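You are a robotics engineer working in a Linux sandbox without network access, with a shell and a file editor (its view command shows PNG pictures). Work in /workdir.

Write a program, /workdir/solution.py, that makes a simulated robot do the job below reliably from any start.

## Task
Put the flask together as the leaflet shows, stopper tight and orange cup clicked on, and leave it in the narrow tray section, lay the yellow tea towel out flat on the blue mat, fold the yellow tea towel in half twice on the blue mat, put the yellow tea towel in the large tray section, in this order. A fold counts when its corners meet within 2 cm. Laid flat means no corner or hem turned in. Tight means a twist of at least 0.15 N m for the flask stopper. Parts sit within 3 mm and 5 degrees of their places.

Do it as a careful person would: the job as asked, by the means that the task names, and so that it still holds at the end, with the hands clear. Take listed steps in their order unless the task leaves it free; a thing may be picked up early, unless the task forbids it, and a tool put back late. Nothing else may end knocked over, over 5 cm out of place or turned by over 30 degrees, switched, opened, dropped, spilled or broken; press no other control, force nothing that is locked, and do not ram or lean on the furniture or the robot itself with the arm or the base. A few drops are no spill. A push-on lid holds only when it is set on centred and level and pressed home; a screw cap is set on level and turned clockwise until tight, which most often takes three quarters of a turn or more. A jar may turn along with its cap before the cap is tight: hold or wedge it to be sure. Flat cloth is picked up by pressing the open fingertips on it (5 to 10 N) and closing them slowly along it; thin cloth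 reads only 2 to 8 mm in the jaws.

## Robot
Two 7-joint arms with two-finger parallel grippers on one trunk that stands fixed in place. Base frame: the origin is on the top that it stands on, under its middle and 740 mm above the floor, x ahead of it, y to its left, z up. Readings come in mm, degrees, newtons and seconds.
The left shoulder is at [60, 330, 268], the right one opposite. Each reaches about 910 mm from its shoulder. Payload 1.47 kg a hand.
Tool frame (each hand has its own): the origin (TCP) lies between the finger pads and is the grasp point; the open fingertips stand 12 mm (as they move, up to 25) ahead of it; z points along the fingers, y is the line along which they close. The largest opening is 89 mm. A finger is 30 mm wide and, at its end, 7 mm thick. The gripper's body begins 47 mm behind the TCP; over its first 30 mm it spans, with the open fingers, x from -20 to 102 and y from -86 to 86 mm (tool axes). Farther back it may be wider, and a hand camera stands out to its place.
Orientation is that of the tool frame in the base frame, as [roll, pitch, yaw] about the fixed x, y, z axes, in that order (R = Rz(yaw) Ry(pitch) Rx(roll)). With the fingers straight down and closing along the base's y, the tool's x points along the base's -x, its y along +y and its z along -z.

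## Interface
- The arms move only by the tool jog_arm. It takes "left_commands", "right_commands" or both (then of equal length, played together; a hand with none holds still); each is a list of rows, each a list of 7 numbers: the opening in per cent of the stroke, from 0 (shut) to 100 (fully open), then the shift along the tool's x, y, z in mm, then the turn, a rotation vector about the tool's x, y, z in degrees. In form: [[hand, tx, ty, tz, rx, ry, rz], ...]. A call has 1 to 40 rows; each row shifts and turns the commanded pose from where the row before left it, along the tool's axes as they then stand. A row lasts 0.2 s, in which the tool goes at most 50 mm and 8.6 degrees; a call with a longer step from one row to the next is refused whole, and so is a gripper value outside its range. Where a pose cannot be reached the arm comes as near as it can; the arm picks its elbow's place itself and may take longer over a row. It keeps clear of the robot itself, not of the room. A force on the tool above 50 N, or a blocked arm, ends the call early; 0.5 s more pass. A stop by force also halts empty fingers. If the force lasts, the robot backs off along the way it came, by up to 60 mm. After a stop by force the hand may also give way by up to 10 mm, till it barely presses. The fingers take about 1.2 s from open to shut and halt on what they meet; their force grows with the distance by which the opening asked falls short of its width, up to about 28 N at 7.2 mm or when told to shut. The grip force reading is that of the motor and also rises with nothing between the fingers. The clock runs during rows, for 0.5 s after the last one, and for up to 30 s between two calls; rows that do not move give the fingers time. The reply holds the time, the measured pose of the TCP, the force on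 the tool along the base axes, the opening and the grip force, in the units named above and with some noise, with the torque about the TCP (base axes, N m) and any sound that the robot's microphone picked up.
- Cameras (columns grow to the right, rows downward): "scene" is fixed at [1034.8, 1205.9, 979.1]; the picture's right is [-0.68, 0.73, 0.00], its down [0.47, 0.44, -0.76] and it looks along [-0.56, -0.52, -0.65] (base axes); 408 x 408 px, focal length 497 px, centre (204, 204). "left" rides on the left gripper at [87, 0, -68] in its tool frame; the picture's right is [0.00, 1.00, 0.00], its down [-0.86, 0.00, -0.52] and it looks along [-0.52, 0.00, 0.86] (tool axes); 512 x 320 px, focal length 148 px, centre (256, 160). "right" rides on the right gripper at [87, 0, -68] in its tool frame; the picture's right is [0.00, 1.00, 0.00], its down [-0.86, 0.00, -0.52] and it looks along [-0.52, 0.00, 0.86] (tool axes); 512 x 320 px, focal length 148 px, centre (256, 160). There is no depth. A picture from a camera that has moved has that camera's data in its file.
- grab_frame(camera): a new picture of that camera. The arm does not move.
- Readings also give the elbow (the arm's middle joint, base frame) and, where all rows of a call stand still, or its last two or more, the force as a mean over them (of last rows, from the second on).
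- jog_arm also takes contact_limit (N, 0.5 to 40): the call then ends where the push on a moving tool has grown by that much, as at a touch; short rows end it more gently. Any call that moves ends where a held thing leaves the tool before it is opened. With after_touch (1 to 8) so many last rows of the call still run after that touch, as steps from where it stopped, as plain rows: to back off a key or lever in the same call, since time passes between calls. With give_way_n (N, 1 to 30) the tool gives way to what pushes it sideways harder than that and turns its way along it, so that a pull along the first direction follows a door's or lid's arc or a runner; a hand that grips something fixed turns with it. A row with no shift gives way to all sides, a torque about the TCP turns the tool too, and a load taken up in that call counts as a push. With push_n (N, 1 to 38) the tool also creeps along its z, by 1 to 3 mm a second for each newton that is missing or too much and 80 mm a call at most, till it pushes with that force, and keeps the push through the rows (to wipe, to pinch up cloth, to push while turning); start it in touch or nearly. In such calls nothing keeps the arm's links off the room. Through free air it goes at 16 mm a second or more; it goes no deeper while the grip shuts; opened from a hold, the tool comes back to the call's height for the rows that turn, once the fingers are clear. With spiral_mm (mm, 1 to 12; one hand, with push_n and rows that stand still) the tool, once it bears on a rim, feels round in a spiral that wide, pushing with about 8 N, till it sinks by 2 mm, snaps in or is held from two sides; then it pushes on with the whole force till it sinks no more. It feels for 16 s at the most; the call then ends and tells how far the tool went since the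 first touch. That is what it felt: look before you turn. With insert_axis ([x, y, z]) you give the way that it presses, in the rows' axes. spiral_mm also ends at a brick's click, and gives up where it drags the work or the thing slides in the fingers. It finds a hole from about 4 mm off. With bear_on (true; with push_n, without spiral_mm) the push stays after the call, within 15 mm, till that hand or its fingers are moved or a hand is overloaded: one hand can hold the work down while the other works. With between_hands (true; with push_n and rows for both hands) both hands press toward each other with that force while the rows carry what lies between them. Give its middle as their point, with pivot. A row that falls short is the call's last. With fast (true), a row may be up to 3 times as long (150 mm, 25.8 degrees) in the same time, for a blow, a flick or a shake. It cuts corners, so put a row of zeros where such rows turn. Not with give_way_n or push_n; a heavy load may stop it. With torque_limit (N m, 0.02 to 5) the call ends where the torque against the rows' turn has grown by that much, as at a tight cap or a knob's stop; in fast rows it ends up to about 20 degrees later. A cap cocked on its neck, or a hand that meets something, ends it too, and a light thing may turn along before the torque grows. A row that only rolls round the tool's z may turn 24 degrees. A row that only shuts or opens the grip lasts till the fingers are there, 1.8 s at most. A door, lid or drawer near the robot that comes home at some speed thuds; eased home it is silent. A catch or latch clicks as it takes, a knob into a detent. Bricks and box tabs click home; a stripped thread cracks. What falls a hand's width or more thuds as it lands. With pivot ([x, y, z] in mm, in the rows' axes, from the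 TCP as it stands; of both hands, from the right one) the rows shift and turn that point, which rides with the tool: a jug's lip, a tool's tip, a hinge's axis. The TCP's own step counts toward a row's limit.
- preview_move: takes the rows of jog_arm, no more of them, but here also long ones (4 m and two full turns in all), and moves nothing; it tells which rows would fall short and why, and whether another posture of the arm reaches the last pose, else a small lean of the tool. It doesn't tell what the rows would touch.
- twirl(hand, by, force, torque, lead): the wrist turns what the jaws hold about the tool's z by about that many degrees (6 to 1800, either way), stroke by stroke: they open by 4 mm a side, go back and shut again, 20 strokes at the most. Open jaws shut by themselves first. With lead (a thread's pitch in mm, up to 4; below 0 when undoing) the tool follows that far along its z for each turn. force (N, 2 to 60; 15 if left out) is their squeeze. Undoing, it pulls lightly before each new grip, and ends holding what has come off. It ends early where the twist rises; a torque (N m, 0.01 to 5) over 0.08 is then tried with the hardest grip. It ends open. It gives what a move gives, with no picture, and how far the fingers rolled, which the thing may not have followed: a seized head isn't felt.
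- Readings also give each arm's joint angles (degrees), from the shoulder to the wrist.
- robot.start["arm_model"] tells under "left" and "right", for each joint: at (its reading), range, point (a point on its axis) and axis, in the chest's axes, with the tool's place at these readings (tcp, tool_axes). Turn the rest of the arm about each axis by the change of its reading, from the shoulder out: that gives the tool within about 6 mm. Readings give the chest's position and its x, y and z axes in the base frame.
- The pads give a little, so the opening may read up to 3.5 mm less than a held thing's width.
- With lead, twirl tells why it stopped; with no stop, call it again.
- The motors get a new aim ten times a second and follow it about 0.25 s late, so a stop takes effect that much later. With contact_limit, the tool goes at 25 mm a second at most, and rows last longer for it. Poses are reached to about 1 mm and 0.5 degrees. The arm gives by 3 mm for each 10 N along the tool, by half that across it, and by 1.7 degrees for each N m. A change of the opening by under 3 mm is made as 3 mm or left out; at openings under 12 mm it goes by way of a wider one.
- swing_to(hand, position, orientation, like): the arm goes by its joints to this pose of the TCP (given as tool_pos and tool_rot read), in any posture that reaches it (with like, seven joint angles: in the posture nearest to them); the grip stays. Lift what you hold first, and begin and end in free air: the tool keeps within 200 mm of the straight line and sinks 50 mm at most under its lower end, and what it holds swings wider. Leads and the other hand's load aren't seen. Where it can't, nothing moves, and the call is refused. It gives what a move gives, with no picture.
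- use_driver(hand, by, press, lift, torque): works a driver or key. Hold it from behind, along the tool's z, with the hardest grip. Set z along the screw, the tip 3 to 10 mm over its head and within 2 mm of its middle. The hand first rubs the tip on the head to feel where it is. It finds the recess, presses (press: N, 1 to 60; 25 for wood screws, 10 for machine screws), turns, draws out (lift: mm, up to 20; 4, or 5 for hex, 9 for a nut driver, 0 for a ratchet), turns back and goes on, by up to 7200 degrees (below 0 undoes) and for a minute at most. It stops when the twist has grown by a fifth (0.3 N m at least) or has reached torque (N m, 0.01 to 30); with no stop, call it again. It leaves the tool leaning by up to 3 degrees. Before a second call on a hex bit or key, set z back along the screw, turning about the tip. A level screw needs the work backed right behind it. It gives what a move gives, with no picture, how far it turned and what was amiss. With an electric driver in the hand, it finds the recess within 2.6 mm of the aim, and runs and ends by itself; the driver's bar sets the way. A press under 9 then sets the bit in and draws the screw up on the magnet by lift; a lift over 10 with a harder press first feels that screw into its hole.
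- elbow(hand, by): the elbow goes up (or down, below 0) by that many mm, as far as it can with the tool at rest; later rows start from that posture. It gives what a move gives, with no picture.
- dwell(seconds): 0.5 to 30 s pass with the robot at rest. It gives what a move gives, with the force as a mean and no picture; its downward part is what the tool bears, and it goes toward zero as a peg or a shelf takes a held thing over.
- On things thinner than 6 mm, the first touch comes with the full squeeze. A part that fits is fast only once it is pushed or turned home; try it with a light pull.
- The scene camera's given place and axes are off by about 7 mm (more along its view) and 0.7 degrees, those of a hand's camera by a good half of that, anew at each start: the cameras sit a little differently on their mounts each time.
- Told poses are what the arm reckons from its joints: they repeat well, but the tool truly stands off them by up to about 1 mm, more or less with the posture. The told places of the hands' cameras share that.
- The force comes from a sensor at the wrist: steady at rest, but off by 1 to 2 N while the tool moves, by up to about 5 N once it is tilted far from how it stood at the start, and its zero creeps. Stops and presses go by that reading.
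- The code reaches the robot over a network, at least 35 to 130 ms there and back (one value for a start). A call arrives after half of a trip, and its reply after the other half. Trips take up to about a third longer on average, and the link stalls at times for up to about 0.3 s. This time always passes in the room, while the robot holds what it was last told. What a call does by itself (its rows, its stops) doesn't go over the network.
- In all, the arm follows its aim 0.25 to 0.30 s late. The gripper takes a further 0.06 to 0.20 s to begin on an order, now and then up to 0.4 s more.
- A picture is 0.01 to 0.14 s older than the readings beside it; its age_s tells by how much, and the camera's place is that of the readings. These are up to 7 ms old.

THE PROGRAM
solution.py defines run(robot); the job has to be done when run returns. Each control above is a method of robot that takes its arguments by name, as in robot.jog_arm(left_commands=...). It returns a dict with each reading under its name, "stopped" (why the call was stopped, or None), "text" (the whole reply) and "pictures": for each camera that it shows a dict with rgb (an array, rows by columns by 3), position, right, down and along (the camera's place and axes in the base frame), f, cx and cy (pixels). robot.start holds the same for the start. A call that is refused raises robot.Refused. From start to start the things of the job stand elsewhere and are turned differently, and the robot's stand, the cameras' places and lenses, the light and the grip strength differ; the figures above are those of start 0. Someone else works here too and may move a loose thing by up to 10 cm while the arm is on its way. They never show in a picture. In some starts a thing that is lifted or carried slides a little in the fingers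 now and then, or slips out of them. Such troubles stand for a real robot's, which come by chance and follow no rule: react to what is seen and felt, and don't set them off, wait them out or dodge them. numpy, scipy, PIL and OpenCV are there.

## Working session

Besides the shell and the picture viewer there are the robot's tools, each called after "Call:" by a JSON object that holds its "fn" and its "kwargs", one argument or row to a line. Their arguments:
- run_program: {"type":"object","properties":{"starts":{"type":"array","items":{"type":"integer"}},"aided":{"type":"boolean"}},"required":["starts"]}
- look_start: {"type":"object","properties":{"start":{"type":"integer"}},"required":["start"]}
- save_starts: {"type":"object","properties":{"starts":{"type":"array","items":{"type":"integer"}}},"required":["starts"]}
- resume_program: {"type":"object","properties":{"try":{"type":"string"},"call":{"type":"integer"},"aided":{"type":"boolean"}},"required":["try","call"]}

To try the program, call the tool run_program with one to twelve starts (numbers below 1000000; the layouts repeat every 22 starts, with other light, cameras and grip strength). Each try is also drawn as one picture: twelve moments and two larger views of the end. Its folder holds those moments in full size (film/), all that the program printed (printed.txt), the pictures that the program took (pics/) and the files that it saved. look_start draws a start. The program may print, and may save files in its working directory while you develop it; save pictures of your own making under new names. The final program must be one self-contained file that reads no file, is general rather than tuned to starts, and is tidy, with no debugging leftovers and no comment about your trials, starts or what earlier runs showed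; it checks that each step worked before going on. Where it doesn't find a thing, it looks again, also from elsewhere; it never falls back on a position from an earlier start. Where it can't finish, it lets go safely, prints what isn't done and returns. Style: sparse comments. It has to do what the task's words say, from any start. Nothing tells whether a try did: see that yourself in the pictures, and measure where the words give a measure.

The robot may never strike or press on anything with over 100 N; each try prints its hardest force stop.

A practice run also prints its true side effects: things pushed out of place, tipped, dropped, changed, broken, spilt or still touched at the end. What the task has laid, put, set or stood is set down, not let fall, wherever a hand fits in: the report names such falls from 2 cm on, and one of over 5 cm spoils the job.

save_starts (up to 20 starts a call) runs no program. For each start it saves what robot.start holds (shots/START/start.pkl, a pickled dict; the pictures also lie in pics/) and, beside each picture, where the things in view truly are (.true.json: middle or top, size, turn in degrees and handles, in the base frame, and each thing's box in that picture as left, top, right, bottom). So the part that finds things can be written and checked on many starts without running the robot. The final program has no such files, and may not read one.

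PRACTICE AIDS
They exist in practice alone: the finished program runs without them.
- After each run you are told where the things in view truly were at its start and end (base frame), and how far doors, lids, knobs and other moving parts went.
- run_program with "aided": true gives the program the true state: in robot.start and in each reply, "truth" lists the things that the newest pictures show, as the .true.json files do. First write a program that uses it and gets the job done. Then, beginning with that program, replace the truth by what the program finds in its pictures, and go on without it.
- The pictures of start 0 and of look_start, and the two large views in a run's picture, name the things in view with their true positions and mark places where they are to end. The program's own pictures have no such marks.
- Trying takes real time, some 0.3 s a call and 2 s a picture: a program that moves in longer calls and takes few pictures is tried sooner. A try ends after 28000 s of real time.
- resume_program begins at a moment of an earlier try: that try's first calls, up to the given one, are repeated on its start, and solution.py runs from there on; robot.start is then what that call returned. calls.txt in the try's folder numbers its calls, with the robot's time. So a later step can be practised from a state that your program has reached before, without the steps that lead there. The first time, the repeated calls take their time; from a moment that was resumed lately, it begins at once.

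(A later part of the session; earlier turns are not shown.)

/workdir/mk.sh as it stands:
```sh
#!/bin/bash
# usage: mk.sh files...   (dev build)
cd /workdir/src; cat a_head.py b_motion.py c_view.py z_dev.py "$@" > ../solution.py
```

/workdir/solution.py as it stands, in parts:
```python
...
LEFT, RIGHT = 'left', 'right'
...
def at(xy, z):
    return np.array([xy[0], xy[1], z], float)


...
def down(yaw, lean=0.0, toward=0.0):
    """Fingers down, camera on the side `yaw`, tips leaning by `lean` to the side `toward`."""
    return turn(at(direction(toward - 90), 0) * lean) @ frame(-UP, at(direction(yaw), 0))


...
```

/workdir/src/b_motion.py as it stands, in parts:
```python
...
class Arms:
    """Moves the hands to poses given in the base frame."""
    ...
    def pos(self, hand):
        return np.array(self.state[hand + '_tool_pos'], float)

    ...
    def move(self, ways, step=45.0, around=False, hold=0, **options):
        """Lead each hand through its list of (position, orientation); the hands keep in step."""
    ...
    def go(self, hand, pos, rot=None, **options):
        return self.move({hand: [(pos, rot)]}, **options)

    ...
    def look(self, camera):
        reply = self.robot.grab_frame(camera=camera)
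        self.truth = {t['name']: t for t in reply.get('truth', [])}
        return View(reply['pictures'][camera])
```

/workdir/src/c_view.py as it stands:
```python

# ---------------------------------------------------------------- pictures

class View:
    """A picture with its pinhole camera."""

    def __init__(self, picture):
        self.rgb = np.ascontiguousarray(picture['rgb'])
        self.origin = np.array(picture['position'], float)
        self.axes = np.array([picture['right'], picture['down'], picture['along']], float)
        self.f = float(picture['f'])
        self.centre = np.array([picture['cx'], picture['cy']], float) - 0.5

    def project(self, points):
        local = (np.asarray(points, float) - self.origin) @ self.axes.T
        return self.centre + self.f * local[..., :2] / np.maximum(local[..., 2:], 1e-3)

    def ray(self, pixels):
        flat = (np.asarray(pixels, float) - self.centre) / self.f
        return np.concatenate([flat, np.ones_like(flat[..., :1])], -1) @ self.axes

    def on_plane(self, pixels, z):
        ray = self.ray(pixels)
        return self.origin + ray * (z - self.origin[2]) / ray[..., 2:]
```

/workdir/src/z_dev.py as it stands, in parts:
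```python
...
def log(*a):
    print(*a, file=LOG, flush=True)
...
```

View /workdir/start0/pics/000_scene.png

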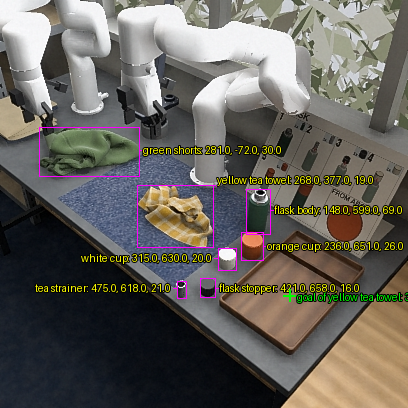

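```bash
cd /workdir && ls runs/008_start2 runs/008_start2/pics | head -100; cat mont.py; cat runs/008_start2/trace.txt | cut -c1-260 | head -120
```

```text
runs/008_start2:
calls.txt
film
film.png
pics
printed.txt
solution.py
trace.txt

runs/008_start2/pics:
000_left.json
000_left.png
000_right.json
000_right.png
000_scene.json
000_scene.png
004_left.json
004_left.png
005_right.json
005_right.png
007_left.json
007_left.png
010_left.json
010_left.png
013_left.json
013_left.png
015_left.json
015_left.png
018_left.json
018_left.png
020_left.json
020_left.png
022_left.json
022_left.png
026_left.json
026_left.png
029_left.json
029_left.png
034_left.json
034_left.png
037_left.json
037_left.png
040_left.json
040_left.png
042_left.json
042_left.png
046_left.json
046_left.png
049_left.json
049_left.png
055_left.json
055_left.png
057_left.json
057_left.png
068_left.json
068_left.png
083_left.json
083_left.png
097_left.json
097_left.png
105_left.json
105_left.png
108_left.json
108_left.png
111_left.json
111_left.png
114_left.json
114_left.png
119_left.json
119_left.png
121_left.json
121_left.png
124_left.json
124_left.png
127_left.json
127_left.png
130_left.json
130_left.png
133_left.json
133_left.png
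138_left.json
138_left.png
140_left.json
140_left.png
146_left.json
146_left.png
149_left.json
149_left.png
156_left.json
156_left.png
157_scene.json
157_scene.png
import sys,cv2,glob,numpy as np,os
def montage(files,out,w=512,cols=3):
    ims=[]
    for f in files:
        im=cv2.imread(f) if isinstance(f,str) else f
        s=w/max(im.shape[1],im.shape[0]*1.25); im=cv2.resize(im,None,fx=s,fy=s,interpolation=cv2.INTER_AREA if s<1 else cv2.INTER_CUBIC)
        if isinstance(f,str): cv2.putText(im,os.path.basename(f)[:-4],(3,14),0,0.5,(0,0,255),1)
        ims.append(im)
    rows=[]
    for i in range(0,len(ims),cols):
        r=ims[i:i+cols]; H=max(a.shape[0] for a in r)
        row=np.zeros((H,w*cols,3),np.uint8)
        for j,a in enumerate(r): row[:a.shape[0],j*w:j*w+a.shape[1]]=a
        rows.append(row)
    cv2.imwrite(out,np.vstack(rows))
if __name__=='__main__':
    w=int(sys.argv[1]); cols=int(sys.argv[2]); montage(sys.argv[3:],'/workdir/viz/m.png',w,cols)
  [1.2|1] jog_arm  L p[68.6,729.8,350.0] r[180,0,180] F[0.1,-0.2,0.0] M0.0 w88.7 g0 q[-86,-15,-2,113,0,83,92] 
  [6.2|6] jog_arm  L p[330.2,400.1,350.6] r[-180,0,0] F[0.4,-0.1,-0.2] M-0.01 w88.7 g0 q[-32,-40,11,130,7,89,-23] R p[330.1,-59.9,301.1] r[180,0,50] F[0.1,0.1,0.0] M0.02 w88.7 g0 q[35,-19,9,124,3,75,-8] 
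  [9.3|11] jog_arm  L p[297.8,599.9,228.3] r[-180,1,90] F[-0.2,0.0,-0.1] M-0.01 w88.7 g0 q[-62,-21,12,137,5,64,37] 
  [14.6|18] jog_arm  L p[300.8,619.4,230.9] r[-180,1,-90] F[0.0,0.0,0.0] M-0.01 w88.7 g0 q[-37,-19,-12,135,-5,63,-136] 
  [21.4|25] jog_arm  L p[379.5,480.0,201.1] r[-180,0,150] F[0.0,0.3,0.2] M-0.01 w88.7 g0 q[-63,-26,34,142,17,61,111] 
  [25.8|33] jog_arm  L p[300.1,620.2,230.9] r[180,0,0] F[0.2,0.3,0.2] M-0.01 w88.7 g0 q[-48,-18,-3,135,-1,63,-50] 
  [27.6|35] jog_arm  L p[105.7,648.5,200.2] r[-180,0,0] F[0.2,0.0,0.1] M-0.01 w88.7 g0 q[-61,-30,-19,148,-11,60,-73] 
  [28.5|37] jog_arm  L p[66.1,649.3,200.5] r[180,0,0] F[-0.1,0.1,-0.2] M0.0 w88.7 g0 q[-65,-30,-22,148,-12,61,-78] 
  [31.2|40] jog_arm  L p[299.3,621.7,240.0] r[180,0,0] F[-0.1,0.5,-0.4] M-0.01 w88.7 g0 q[-48,-18,-3,133,-1,65,-50] 
  [33.4|43] jog_arm  L p[499.8,694.7,240.1] r[-180,0,60] F[0.0,0.5,-0.7] M0.0 w45.2 g0 q[-44,19,5,90,-2,71,22] 
  [35.4|46] jog_arm  L p[501.8,692.9,112.8] r[180,0,60] F[0.2,0.0,0.0] M-0.01 w45.2 g0 q[-43,26,4,102,-2,52,22] 
  [36.7|49] jog_arm  L p[499.5,694.2,54.3] r[180,0,60] F[0.1,0.1,0.2] M0.0 w45.2 g0 q[-43,32,3,104,-3,44,22] 
  [38.1|50] jog_arm  L p[499.2,693.9,53.9] r[180,0,60] F[0.2,0.0,0.0] M0.0 w21.6 g28 q[-43,32,3,104,-3,44,22] 
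   TRUTH tea strainer ([500.0, 694.0, 21.0], 0, 52.0, [0.0, 42.0])
  [39.9|54] jog_arm  L p[500.0,694.8,240.0] r[-180,0,60] F[0.2,-0.2,-0.5] M-0.01 w21.6 g28 q[-42,19,3,90,-1,70,21] 
  [42.9|59] jog_arm  L p[106.0,649.9,239.4] r[180,0,60] F[0.3,0.1,-0.1] M-0.01 w21.2 g28 q[-65,-30,-14,142,-8,68,-15] 
  [43.8|60] jog_arm  L p[106.0,648.9,196.0] r[180,0,60] F[0.2,0.2,-0.2] M0.0 w21.2 g28 q[-65,-28,-16,148,-8,60,-15] 
  [46.4|65] jog_arm {'contact_limit': 3} L p[106.6,650.0,161.1] r[180,0,60] F[0.0,-0.3,0.7] M0.0 w21.2 g28 q[-65,-25,-17,151,-9,53,-15] ["stopped in row 10 (left hand): the force on the tool changed by as much as was asked; the commanded pose now lies on the r
   TRUTH tea strainer ([107.0, 650.0, 128.0], 1, 46.0, [107.0, 149.0])
   TRUTH flask body ([106.0, 650.0, 68.0], 0, -89.0, [0.0, 136.0])
  [47.8|67] jog_arm  L p[106.5,649.1,160.9] r[180,0,60] F[0.3,0.0,0.0] M-0.01 w44.4 g0 q[-65,-25,-17,152,-9,53,-15] 
  [49.0|68] jog_arm  L p[105.8,648.4,230.0] r[180,0,60] F[0.1,0.1,-0.3] M0.0 w44.4 g0 q[-64,-30,-15,144,-8,66,-14] 
   TRUTH tea strainer ([106.0, 649.0, 125.0], 0, 45.0, [104.0, 146.0])
   TRUTH flask body ([106.0, 650.0, 68.0], 0, -89.0, [0.0, 136.0])
  [51.3|71] jog_arm  L p[299.7,620.2,239.6] r[-180,0,0] F[0.5,0.5,-0.4] M-0.01 w44.4 g0 q[-40,-19,-9,134,-3,65,-48] 
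  [54.5|74] jog_arm  L p[429.2,645.0,239.8] r[180,0,90] F[0.0,0.0,0.0] M-0.01 w59.7 g0 q[-40,3,0,112,0,66,50] 
  [56.1|76] jog_arm  L p[429.0,643.3,100.8] r[-180,0,90] F[-0.2,0.2,-0.3] M0.0 w59.7 g0 q[-43,13,3,124,-1,44,50] 
  [57.5|78] jog_arm  L p[429.3,644.3,36.6] r[-180,0,90] F[0.0,0.1,-0.1] M-0.01 w59.7 g0 q[-42,21,2,125,-1,34,50] 
  [59.1|81] jog_arm  L p[429.3,644.4,36.8] r[180,0,90] F[0.1,0.1,0.1] M0.0 w38.1 g28 q[-42,21,2,125,-1,34,50] 
   TRUTH flask stopper ([429.0, 644.0, 16.0], 0, 39.0, [0.0, 31.0])
  [60.9|86] jog_arm  L p[427.5,643.7,239.7] r[-180,0,90] F[-0.2,0.3,-0.3] M-0.01 w38.1 g28 q[-41,2,1,112,0,66,50] 
  [65.3|95] jog_arm  L p[106.5,647.9,238.2] r[-180,0,-118] F[0.3,0.1,-0.2] M-0.01 w38.1 g28 q[-75,-30,-6,143,-3,67,163] 
  [66.3|97] jog_arm  L p[105.1,648.9,178.1] r[-180,0,-118] F[0.4,0.2,-0.1] M0.0 w38.1 g28 q[-75,-26,-7,150,-3,56,163] 
  [68.1|102] jog_arm {'contact_limit': 3} L p[106.2,648.9,161.4] r[-180,0,-118] F[0.5,0.1,0.6] M-0.01 w38.1 g28 q[-75,-24,-7,152,-3,52,163] ["stopped in row 5 (left hand): the force on the tool changed by as much as was asked; the commanded pose now lies on th
   TRUTH flask stopper ([106.0, 650.0, 140.0], 0, -169.0, [124.0, 156.0])
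   TRUTH flask body ([107.0, 650.0, 68.0], 0, -89.0, [0.0, 136.0])
  [69.3|107] jog_arm {'push_n': 15,'torque_limit': 0.3} L p[106.3,651.1,161.1] r[180,1,-157] F[-2.2,-1.5,14.6] M0.01 w38.1 g28 q[-68,-24,-14,152,-6,52,126] 
  [70.5|110] jog_arm {'push_n': 15,'torque_limit': 0.3} L p[106.0,651.7,160.7] r[180,1,164] F[-2.0,-0.1,14.3] M0.01 w38.1 g28 q[-62,-25,-20,151,-10,52,90] 
  [71.7|113] jog_arm {'push_n': 15,'torque_limit': 0.3} L p[106.2,652.1,160.3] r[180,0,125] F[-1.0,-0.4,14.7] M0.01 w38.1 g28 q[-55,-26,-27,152,-14,53,55] 
  [72.9|115] jog_arm {'push_n': 15,'torque_limit': 0.3} L p[106.4,652.0,160.0] r[180,-1,86] F[0.0,1.6,13.4] M0.02 w38.1 g28 q[-48,-28,-34,152,-19,53,19] 
  [74.1|118] jog_arm {'push_n': 15,'torque_limit': 0.3} L p[106.7,652.1,159.6] r[180,-1,47] F[1.7,0.0,14.7] M0.03 w38.1 g28 q[-40,-31,-41,151,-23,55,-16] 
  [75.3|120] jog_arm {'push_n': 15,'torque_limit': 0.3} L p[106.9,651.8,159.2] r[180,-1,8] F[1.3,-0.2,15.5] M0.02 w38.1 g28 q[-33,-34,-48,150,-29,57,-51] 
  [76.5|123] jog_arm {'push_n': 15,'torque_limit': 0.3} L p[106.5,651.3,158.9] r[-180,0,-31] F[0.7,0.9,13.3] M0.01 w38.1 g28 q[-26,-39,-54,150,-35,61,-84] 
  [77.7|125] jog_arm {'push_n': 15,'torque_limit': 0.3} L p[106.6,651.2,158.5] r[-180,0,-70] F[-1.0,0.4,16.3] M0.01 w38.1 g28 q[-19,-45,-58,149,-41,65,-118] 
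   TRUTH flask stopper ([107.0, 652.0, 137.0], 0, -121.0, [122.0, 153.0])
   TRUTH flask body ([107.0, 652.0, 68.0], 0, -94.0, [0.0, 136.0])
  [79.4|128] jog_arm  L p[106.4,651.7,158.5] r[-180,0,-70] F[0.4,0.2,0.2] M-0.01 w55.3 g0 q[-19,-45,-59,149,-41,65,-118] 
  [87.6|135] jog_arm  L p[105.7,645.3,154.2] r[180,0,-118] F[0.2,0.2,-0.1] M0.0 w55.3 g0 q[-78,-24,-3,154,-2,51,162] 
  [89.5|138] jog_arm  L p[105.4,645.6,154.9] r[180,0,-118] F[-0.1,0.3,0.2] M0.01 w38.4 g27 q[-78,-25,-3,154,-2,51,162] 
  [90.9|141] jog_arm {'push_n': 15,'torque_limit': 0.3} L p[105.9,649.6,154.7] r[179,0,-157] F[-2.9,0.9,15.1] M0.02 w38.4 g27 q[-72,-24,-10,153,-6,50,125] 
  [92.1|145] jog_arm {'push_n': 15,'torque_limit': 0.3} L p[105.4,650.6,155.0] r[179,0,164] F[-1.6,3.2,13.8] M0.02 w38.4 g27 q[-65,-25,-17,153,-9,50,89] 
  [93.3|148] jog_arm {'push_n': 15,'torque_limit': 0.3} L p[106.8,651.3,155.1] r[179,-1,125] F[-0.2,4.5,14.5] M0.03 w38.4 g27 q[-58,-26,-24,153,-13,50,54] 
  [94.5|152] jog_arm {'push_n': 15,'torque_limit': 0.3} L p[107.1,650.8,155.0] r[179,-2,86] F[1.9,3.4,16.1] M0.03 w38.4 g28 q[-51,-28,-31,153,-17,51,18] 
  [95.7|156] jog_arm {'push_n': 15,'torque_limit': 0.3} L p[107.6,650.0,154.8] r[-180,-1,47] F[3.4,3.4,16.4] M0.02 w38.4 g27 q[-44,-30,-38,153,-22,53,-17] 
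  [96.9|159] jog_arm {'push_n': 15,'torque_limit': 0.3} L p[107.7,649.4,153.8] r[-179,0,8] F[2.9,1.8,15.1] M0.01 w38.4 g27 q[-36,-33,-44,152,-28,55,-52] 
  [98.1|162] jog_arm {'push_n': 15,'torque_limit': 0.3} L p[107.3,648.8,153.4] r[-179,0,-31] F[2.1,-0.3,15.1] M0.01 w38.4 g27 q[-29,-37,-51,152,-34,58,-86] 
  [99.3|166] jog_arm {'push_n': 15,'torque_limit': 0.3} L p[107.1,647.7,152.5] r[-179,1,-70] F[1.6,-0.8,15.1] M0.01 w38.4 g27 q[-22,-43,-56,151,-40,62,-119] 
   TRUTH flask stopper ([106.0, 653.0, 136.0], 2, -73.0, [119.0, 152.0])
   TRUTH flask body ([107.0, 652.0, 69.0], 2, -105.0, [0.0, 138.0])
  [101.5|171] jog_arm  L p[107.3,647.4,152.5] r[-180,1,-70] F[0.1,0.4,0.0] M-0.01 w55.3 g0 q[-22,-43,-56,151,-40,62,-119] 
  [109.9|178] jog_arm  L p[104.8,647.1,149.1] r[-180,-1,-118] F[0.0,0.0,0.1] M0.0 w55.3 g0 q[-79,-23,-3,153,-2,51,161] 
  [111.3|180] jog_arm  L p[104.9,647.1,149.5] r[-180,-1,-118] F[0.3,-0.1,0.2] M0.0 w38.4 g28 q[-79,-23,-3,153,-2,51,161] 
  [112.5|184] jog_arm {'push_n': 15,'torque_limit': 0.3} L p[104.3,649.4,148.5] r[-180,0,-157] F[-2.0,-2.5,14.3] M0.02 w38.4 g28 q[-72,-23,-10,153,-5,50,125] 
  [113.7|187] jog_arm {'push_n': 15,'torque_limit': 0.3} L p[104.1,651.1,148.0] r[180,0,164] F[-1.8,2.3,13.0] M0.02 w38.4 g28 q[-66,-23,-16,153,-8,50,88] 
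  [115.0|190] jog_arm {'push_n': 15,'torque_limit': 0.3} L p[105.5,652.4,148.1] r[180,0,125] F[0.3,4.0,15.0] M0.06 w38.4 g28 q[-59,-24,-23,152,-12,50,52] 
  [116.2|193] jog_arm {'push_n': 15,'torque_limit': 0.3} L p[105.1,650.1,147.1] r[180,0,86] F[1.7,-1.5,14.9] M0.08 w38.1 g28 q[-52,-25,-30,152,-15,51,16] 
  [117.4|196] jog_arm {'push_n': 15,'torque_limit': 0.3} L p[104.9,650.8,147.0] r[180,0,47] F[1.5,0.1,15.9] M0.13 w38.1 g28 q[-45,-27,-36,152,-20,52,-19] 
  [118.8|200] jog_arm {'push_n': 15,'torque_limit': 0.3} L p[104.7,650.1,146.8] r[180,0,8] F[-1.2,-1.5,14.6] M0.08 w38.1 g28 q[-38,-30,-43,152,-25,54,-54] 
  [120.0|202] jog_arm {'push_n': 15,'torque_limit': 0.3} L p[104.8,651.1,146.6] r[180,0,-31] F[1.1,0.3,14.4] M0.14 w38.1 g28 q[-31,-34,-50,151,-31,56,-89] 
  [121.2|205] jog_arm {'push_n': 15,'torque_limit': 0.3} L p[105.2,650.3,146.4] r[-180,0,-70] F[1.7,-0.1,15.2] M0.1 w38.1 g28 q[-24,-39,-56,151,-37,60,-122] 
   TRUTH flask stopper ([104.0, 655.0, 134.0], 0, -19.0, [118.0, 149.0])
   TRUTH flask body ([104.0, 655.0, 68.0], 0, 69.0, [0.0, 136.0])
  [123.3|209] jog_arm  L p[104.9,649.8,146.4] r[-180,0,-70] F[0.0,0.3,0.1] M0.0 w55.3 g0 q[-24,-39,-56,151,-37,60,-122] 
  [131.7|216] jog_arm  L p[104.4,646.4,142.9] r[-180,-1,-118] F[0.1,0.2,0.0] M-0.01 w55.3 g0 q[-79,-22,-3,154,-2,49,161] 
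  [133.6|220] jog_arm  L p[104.1,647.3,143.4] r[-180,-1,-118] F[-0.5,-0.1,2.7] M-0.01 w38.4 g27 q[-79,-22,-3,153,-2,49,161] 
  [134.8|222] jog_arm  L p[104.1,646.5,142.4] r[-180,-1,-118] F[0.2,0.4,-0.2] M0.0 w59.7 g0 q[-79,-22,-3,154,-2,49,161] 
  [136.0|224] jog_arm  L p[107.0,648.4,240.1] r[-180,-1,-118] F[0.3,0.2,-0.4] M-0.01 w59.2 g0 q[-79,-29,-2,142,-1,68,161] 
   TRUTH flask stopper ([105.0, 653.0, 134.0], 0, -18.0, [118.0, 149.0])
   TRUTH flask body ([105.0, 653.0, 68.0], 0, 70.0, [0.0, 136.0])
  [142.8|232] jog_arm  L p[299.6,621.1,239.8] r[-180,0,0] F[0.1,0.3,-0.3] M-0.01 w59.7 g0 q[-24,-20,-24,133,-9,65,-43] 
  [145.7|236] jog_arm  L p[308.1,642.2,239.2] r[-179,0,90] F[0.5,0.2,-0.5] M-0.01 w66.5 g0 q[-36,-14,-15,129,-4,65,42] 
  [147.0|238] jog_arm  L p[308.2,642.5,110.9] r[-180,0,90] F[0.3,0.3,0.0] M-0.01 w66.5 g0 q[-35,-2,-16,141,-1,42,40] 
  [148.3|240] jog_arm  L p[308.1,642.4,44.8] r[-180,0,90] F[0.2,0.3,-0.2] M0.0 w66.5 g0 q[-35,8,-16,143,4,30,36] 
  [150.2|243] jog_arm  L p[308.0,641.9,45.8] r[-180,0,90] F[0.4,0.3,-0.2] M-0.01 w46.4 g27 q[-35,7,-16,143,4,30,36] 
   TRUTH white cup ([308.0, 642.0, 21.0], 0, 81.0, [1.0, 41.0])
  [152.1|246] jog_arm  L p[306.8,640.9,239.7] r[-180,0,90] F[0.5,0.4,-0.6] M0.0 w46.4 g28 q[-34,-14,-16,129,-4,65,42] 
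  [153.7|249] jog_arm  L p[106.5,649.4,239.5] r[180,0,60] F[0.3,0.1,0.1] M-0.01 w46.4 g27 q[-45,-35,-31,142,-18,70,-5] 
  [154.5|250] jog_arm  L p[106.0,648.8,204.9] r[-180,0,60] F[0.3,0.4,-0.3] M0.0 w46.4 g27 q[-45,-33,-33,146,-19,64,-5] 
  [156.0|253] jog_arm {'contact_limit': 3} L p[106.1,650.0,193.5] r[-180,0,60] F[-0.1,0.7,-0.3] M0.0 w46.4 g27 q[-45,-32,-34,148,-20,62,-5] ["stopped in row 4 (left hand): the force on the tool changed by as much as was asked; the commanded pose now lies on th
   TRUTH white cup ([106.0, 650.0, 168.0], 1, 51.0, [148.0, 189.0])
   TRUTH flask body ([106.0, 653.0, 68.0], 0, 70.0, [0.0, 136.0])
  [157.4|255] jog_arm  L p[106.1,650.0,193.5] r[-180,0,60] F[0.3,0.3,-0.1] M0.0 w66.5 g0 q[-45,-32,-34,148,-20,62,-5] 
  [159.2|257] jog_arm  L p[105.8,648.6,249.3] r[-180,0,60] F[0.1,0.4,-0.2] M0.0 w66.5 g0 q[-45,-36,-30,141,-18,72,-5] 
   TRUTH white cup ([105.0, 652.0, 137.0], 0, 58.0, [117.0, 157.0])
   TRUTH flask body ([105.0, 653.0, 68.0], 0, 70.0, [0.0, 136.0])
  [161.5|260] jog_arm  L p[300.5,620.0,240.4] r[-180,0,0] F[0.2,0.5,-0.6] M0.01 w66.5 g0 q[-19,-21,-28,133,-11,66,-41] 
  [162.9|262] jog_arm  L p[198.2,640.2,239.2] r[180,0,0] F[0.3,0.3,-0.1] M-0.01 w77.5 g0 q[-27,-32,-34,140,-18,69,-50] 
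  [164.1|264] jog_arm  L p[198.1,641.8,123.0] r[180,0,0] F[-0.1,0.3,-0.2] M-0.01 w77.5 g0 q[-25,-20,-42,151,-19,46,-52] 
  [165.4|266] jog_arm  L p[200.0,640.7,53.2] r[-180,0,0] F[0.6,0.5,-0.3] M-0.01 w77.5 g0 q[-19,-6,-48,155,-8,29,-60] 
  [167.3|268] jog_arm  L p[200.1,640.7,53.3] r[-180,0,0] F[0.3,0.2,0.1] M-0.01 w58.0 g27 q[-19,-6,-48,155,-8,28,-60] 
   TRUTH orange cup ([199.0, 641.0, 26.0], 0, -113.0, [0.0, 52.0])
  [169.3|272] jog_arm  L p[198.7,641.9,239.7] r[-180,0,0] F[0.1,0.3,-0.6] M0.0 w58.0 g27 q[-26,-32,-34,139,-18,69,-50] 
  [170.5|274] jog_arm  L p[105.5,648.2,239.7] r[180,0,0] F[-0.1,0.4,-0.4] M-0.01 w57.6 g27 q[-34,-40,-40,141,-25,73,-58] 
  [171.3|275] jog_arm  L p[105.7,649.3,220.4] r[180,0,0] F[0.2,0.1,-0.5] M0.0 w57.6 g26 q[-34,-39,-41,144,-26,70,-58] 
  [174.5|283] jog_arm {'contact_limit': 3} L p[106.7,649.9,170.2] r[-180,0,0] F[0.0,0.9,0.1] M0.0 w57.6 g26 q[-34,-35,-45,150,-28,60,-58] ["stopped in row 13 (left hand): the force on the tool changed by as much as was asked; the commanded pose now lies on the
   TRUTH orange cup ([106.0, 650.0, 143.0], 0, -110.0, [117.0, 169.0])
   TRUTH flask body ([105.0, 652.0, 68.0], 0, 70.0, [0.0, 136.0])
  [176.0|287] jog_arm {'push_n': 10} L p[106.4,651.3,166.3] r[-180,0,0] F[0.6,0.7,10.6] M0.0 w57.6 g27 q[-34,-35,-46,150,-29,59,-58] 
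  [177.4|290] jog_arm {'push_n': 18} L p[106.8,651.9,165.2] r[-180,0,0] F[-1.1,-1.5,16.8] M0.0 w57.6 g26 q[-34,-35,-46,150,-29,58,-58] ['heard: snap']
  [178.8|292] jog_arm {'push_n': 26} L p[107.0,652.0,160.9] r[-180,0,0] F[-0.5,-3.0,21.1] M-0.06 w57.6 g27 q[-33,-34,-47,150,-29,57,-59] 
  [180.2|295] jog_arm {'push_n': 34} L p[107.1,652.7,146.4] r[-180,0,0] F[0.4,-2.0,19.4] M-0.1 w56.8 g25 q[-33,-32,-48,152,-29,54,-59] 
   TRUTH orange cup ([106.0, 653.0, 138.0], 0, -104.0, [112.0, 164.0])
   TRUTH flask body ([106.0, 653.0, 68.0], 0, 72.0, [0.0, 136.0])
  [181.6|299] jog_arm  L p[106.4,648.8,155.1] r[180,0,0] F[0.4,0.4,-3.0] M-0.01 w56.8 g24 q[-33,-34,-47,151,-29,57,-58] 
  [182.7|300] dwell {'seconds': 0.5} L p[106.1,649.7,156.0] r[-180,0,0] F[0.1,0.3,-3.2] M0.0 w56.8 g24 q[-33,-34,-47,151,-29,57,-58] R p[330.0,-59.8,300.9] r[180,0,50] F[0.2,0.7,0.2] M0.01 w88.7 g0 q[35,-19,9,124,3,75,-8] 
   TRUTH orange cup ([105.0, 650.0, 148.0], 1, -104.0, [121.0, 174.0])
   TRUTH flask body ([104.0, 649.0, 77.0], 1, 72.0, [9.0, 146.0])
  [183.8|303] jog_arm  L p[106.2,648.8,186.9] r[-180,0,0] F[0.2,0.4,-3.0] M0.0 w56.8 g24 q[-34,-37,-44,148,-28,64,-58] 
  [185.7|308] jog_arm  L p[130.0,823.6,186.5] r[180,0,0] F[0.3,0.0,-3.3] M0.0 w56.8 g25 q[-23,16,-64,114,17,60,-94] 
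  [188.0|313] jog_arm {'contact_limit': 4} L p[128.8,823.1,153.0] r[180,0,0] F[0.2,0.5,-2.3] M0.01 w56.8 g25 q[-26,20,-61,117,21,55,-97] ["stopped in row 9 (left hand): the force on the tool changed by as much as was asked; the commanded pose now lies on the r
```

```bash
cd /workdir && ls runs/007_start4/pics runs/006_start2/pics | tr '\n' ' '; python3 mont.py 512 3 runs/007_start4/pics/0*[1-9]_left.png runs/006_start2/pics/0*[1-9]_left.png
```

```text
runs/006_start2/pics: 000_left.json 000_left.png 000_right.json 000_right.png 000_scene.json 000_scene.png 004_left.json 004_left.png 018_left.json 018_left.png 031_left.json 031_left.png 041_scene.json 041_scene.png 051_left.json 051_left.png 052_scene.json 052_scene.png  runs/007_start4/pics: 052_scene.json 052_scene.png 055_left.json 055_left.png 064_scene.json 064_scene.png 066_left.json 066_left.png 067_right.json 067_right.png 073_left.json 073_left.png 074_scene.json 074_scene.png 076_left.json 076_left.png 
```

View /workdir/viz/m.png

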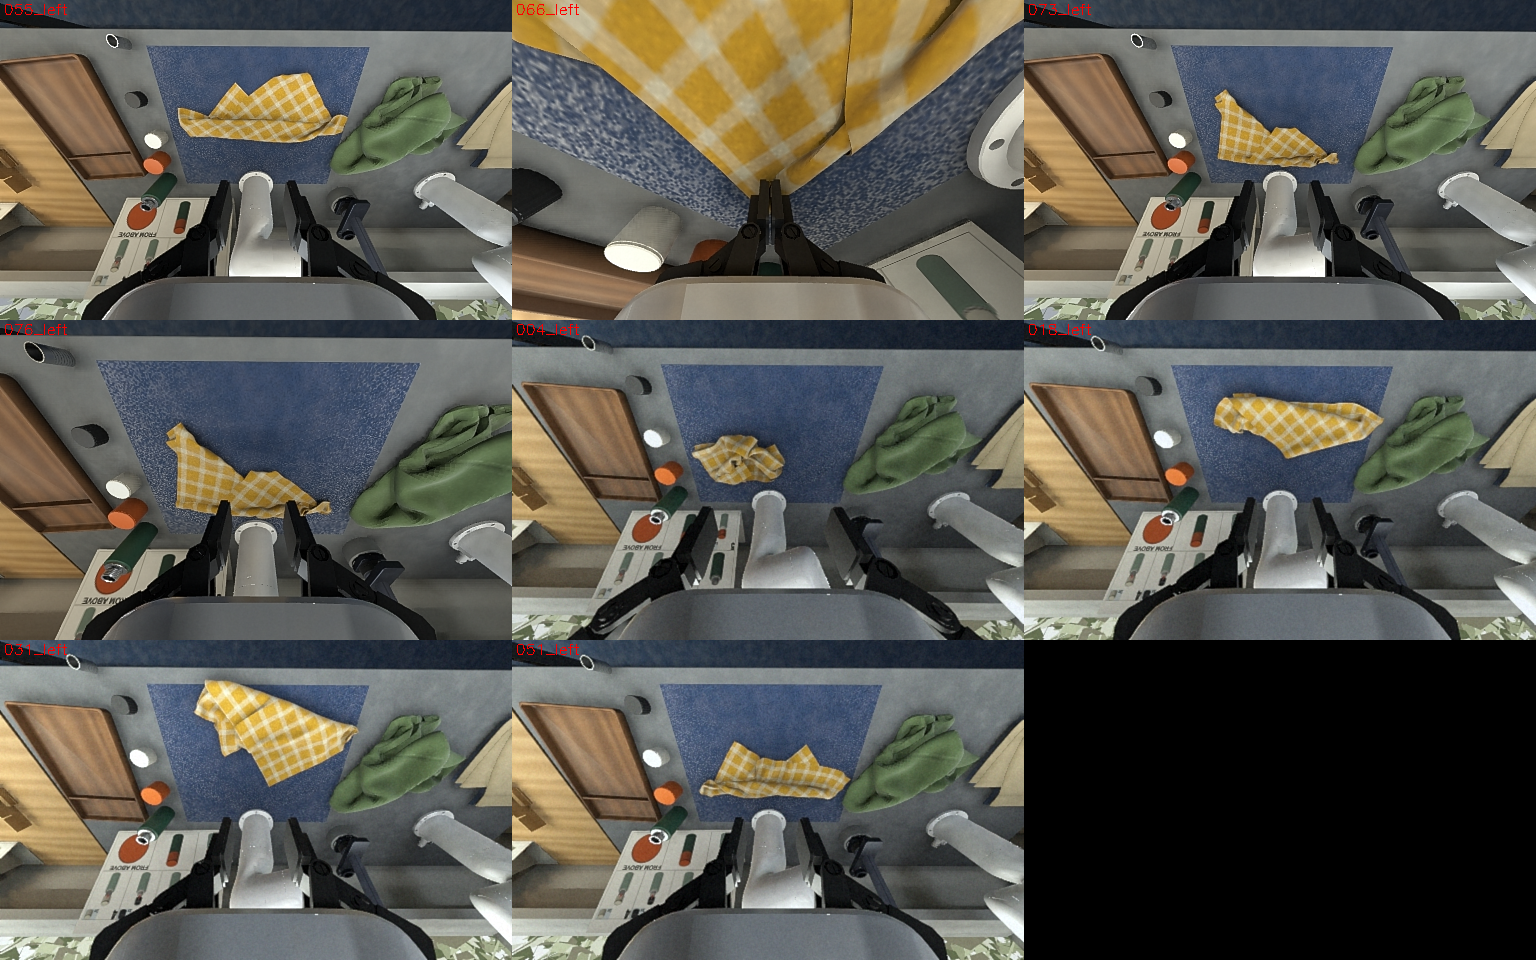

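```bash
cd /workdir && cat runs/008_start7/pics/004_left.json; echo; python3 mont.py 512 3 runs/008_start7/pics/{004_left,005_right,007_left,010_left,013_left,015_left}.png runs/008_start2/pics/{004_left,005_right,007_left,010_left,013_left,015_left}.png; cat t_cam.py | head -40
```

```text
{"position": [416.7, 399.7, 418.2], "right": [0.0035, -1.0, -0.0032], "down": [-0.8556, -0.0048, 0.5175], "along": [-0.5176, 0.0009, -0.8556], "f": 148.3, "cx": 256.0, "cy": 160.0, "age_s": 0.042}
import pickle,numpy as np
from scipy.spatial.transform import Rotation as Ro
for i in range(0,26,2):
    s=pickle.load(open(f'shots/{i}/start.pkl','rb'))
    o=[]
    for h in ('left','right'):
        R=Ro.from_euler('xyz',s[h+'_tool_rot'],degrees=True).as_matrix(); p=s['pictures'][h]
        o+=[(R.T@(p['position']-s[h+'_tool_pos'])).round(1),(R.T@p['along']).round(3),(R.T@p['right']).round(3)]
    print(i,*o)
```

View /workdir/viz/m.png

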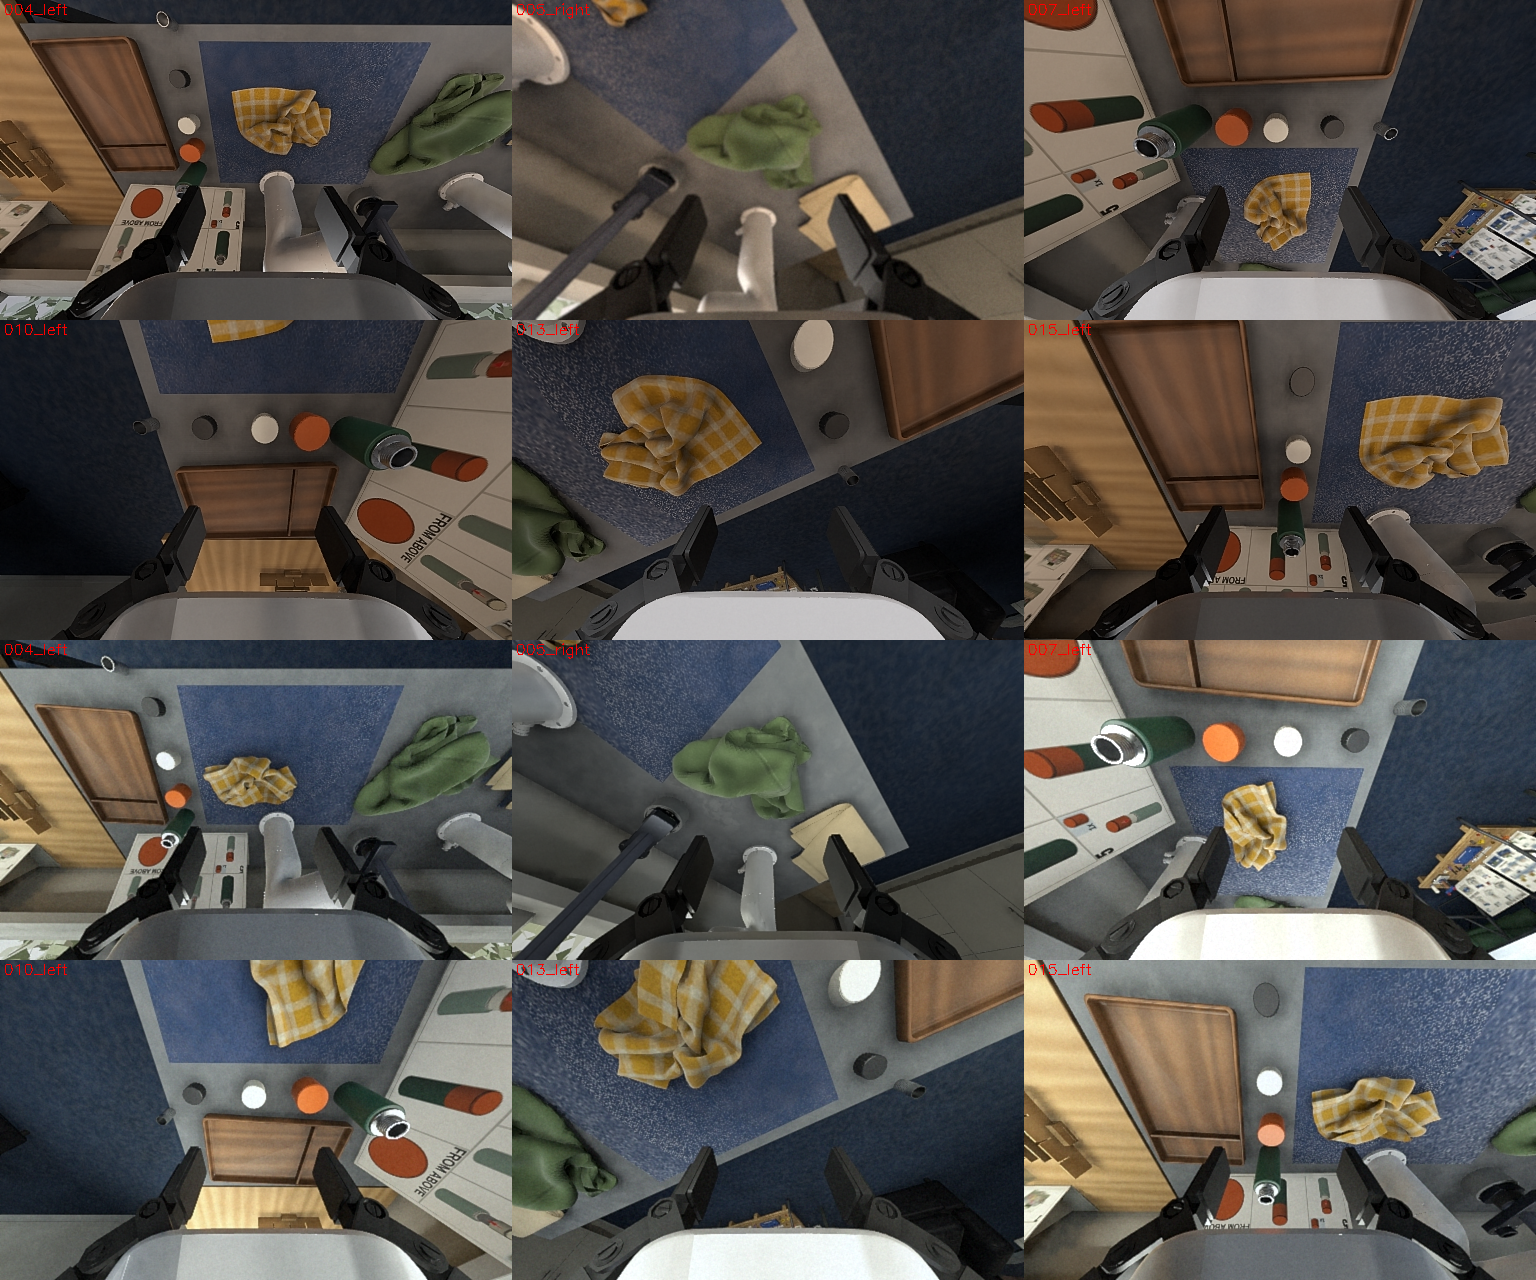

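```bash
cd /workdir && python3 - <<'E'
import re
s=open('src/b_motion.py').read()
s=s.replace("""        self.truth = {t['name']: t for t in reply.get('truth', [])}
""","""        record(self, camera, reply)
""")
open('src/b_motion.py','w').write(s)
s=open('src/z_dev.py').read()
s+='''
TRUTH = {}
NPIC = [0]
def record(arms, camera, reply, tag=''):
    seen = {t['name']: t for t in reply.get('truth', [])}
    TRUTH.update(seen)
    arms.truth = TRUTH
    os.makedirs('data', exist_ok=True)
    NPIC[0] += 1
    keep = {k: v for k, v in reply.items() if k not in ('pictures', 'text', 'truth')}
    pickle.dump(dict(camera=camera, picture=reply['pictures'][camera], truth=dict(TRUTH), seen=list(seen), state=keep), open('data/%03d.pkl' % NPIC[0], 'wb'))
    log('  PIC', NPIC[0], camera)
'''
open('src/z_dev.py','w').write(s)
E
cat > src/x5.py <<'E'

def run(robot):
    arms = Arms(robot)
    arms.go(LEFT, at(arms.pos(LEFT), 350))
    arms.move({LEFT: [(at((330, 600), 260), down(90))], RIGHT: [(at((350, 130), 240), down(90))]}, around=True, hold=2)
    arms.look(LEFT); arms.look(RIGHT)
    arms.move({LEFT: [(at((350, 620), 260), down(0))], RIGHT: [(at((350, 130), 300), down(0))]}, around=True, hold=2)
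    arms.look(LEFT); arms.look(RIGHT)
    arms.move({LEFT: [(at((330, 600), 240), down(-90))], RIGHT: [(at((380, 100), 180), down(-70))]}, around=True, hold=2)
    arms.look(LEFT); arms.look(RIGHT)
    arms.move({LEFT: [(at((330, 380), 360), down(0))], RIGHT: [(at((330, -120), 300), down(50))]}, around=True, hold=2)
    arms.look(LEFT); arms.look(RIGHT)
    arms.go(LEFT, at((400, 400), 170), down(130), around=True, hold=2); arms.look(LEFT)
    arms.go(LEFT, at((400, 400), 240))
    for name in ('tea strainer', 'flask stopper', 'white cup', 'orange cup', 'flask body'):
        t = TRUTH[name]; xy = np.array(t['centre'][:2]); top = t['foot_top_z'][1]
        arms.go(LEFT, at(xy, 240), down(0), around=True)
        arms.go(LEFT, at(xy, top + 50), hold=2)
        arms.look(LEFT)
        arms.go(LEFT, at(xy, 240))
E
./mk.sh x5.py && python3 -c "import ast;ast.parse(open('solution.py').read())"
```

```text
(no output)
```

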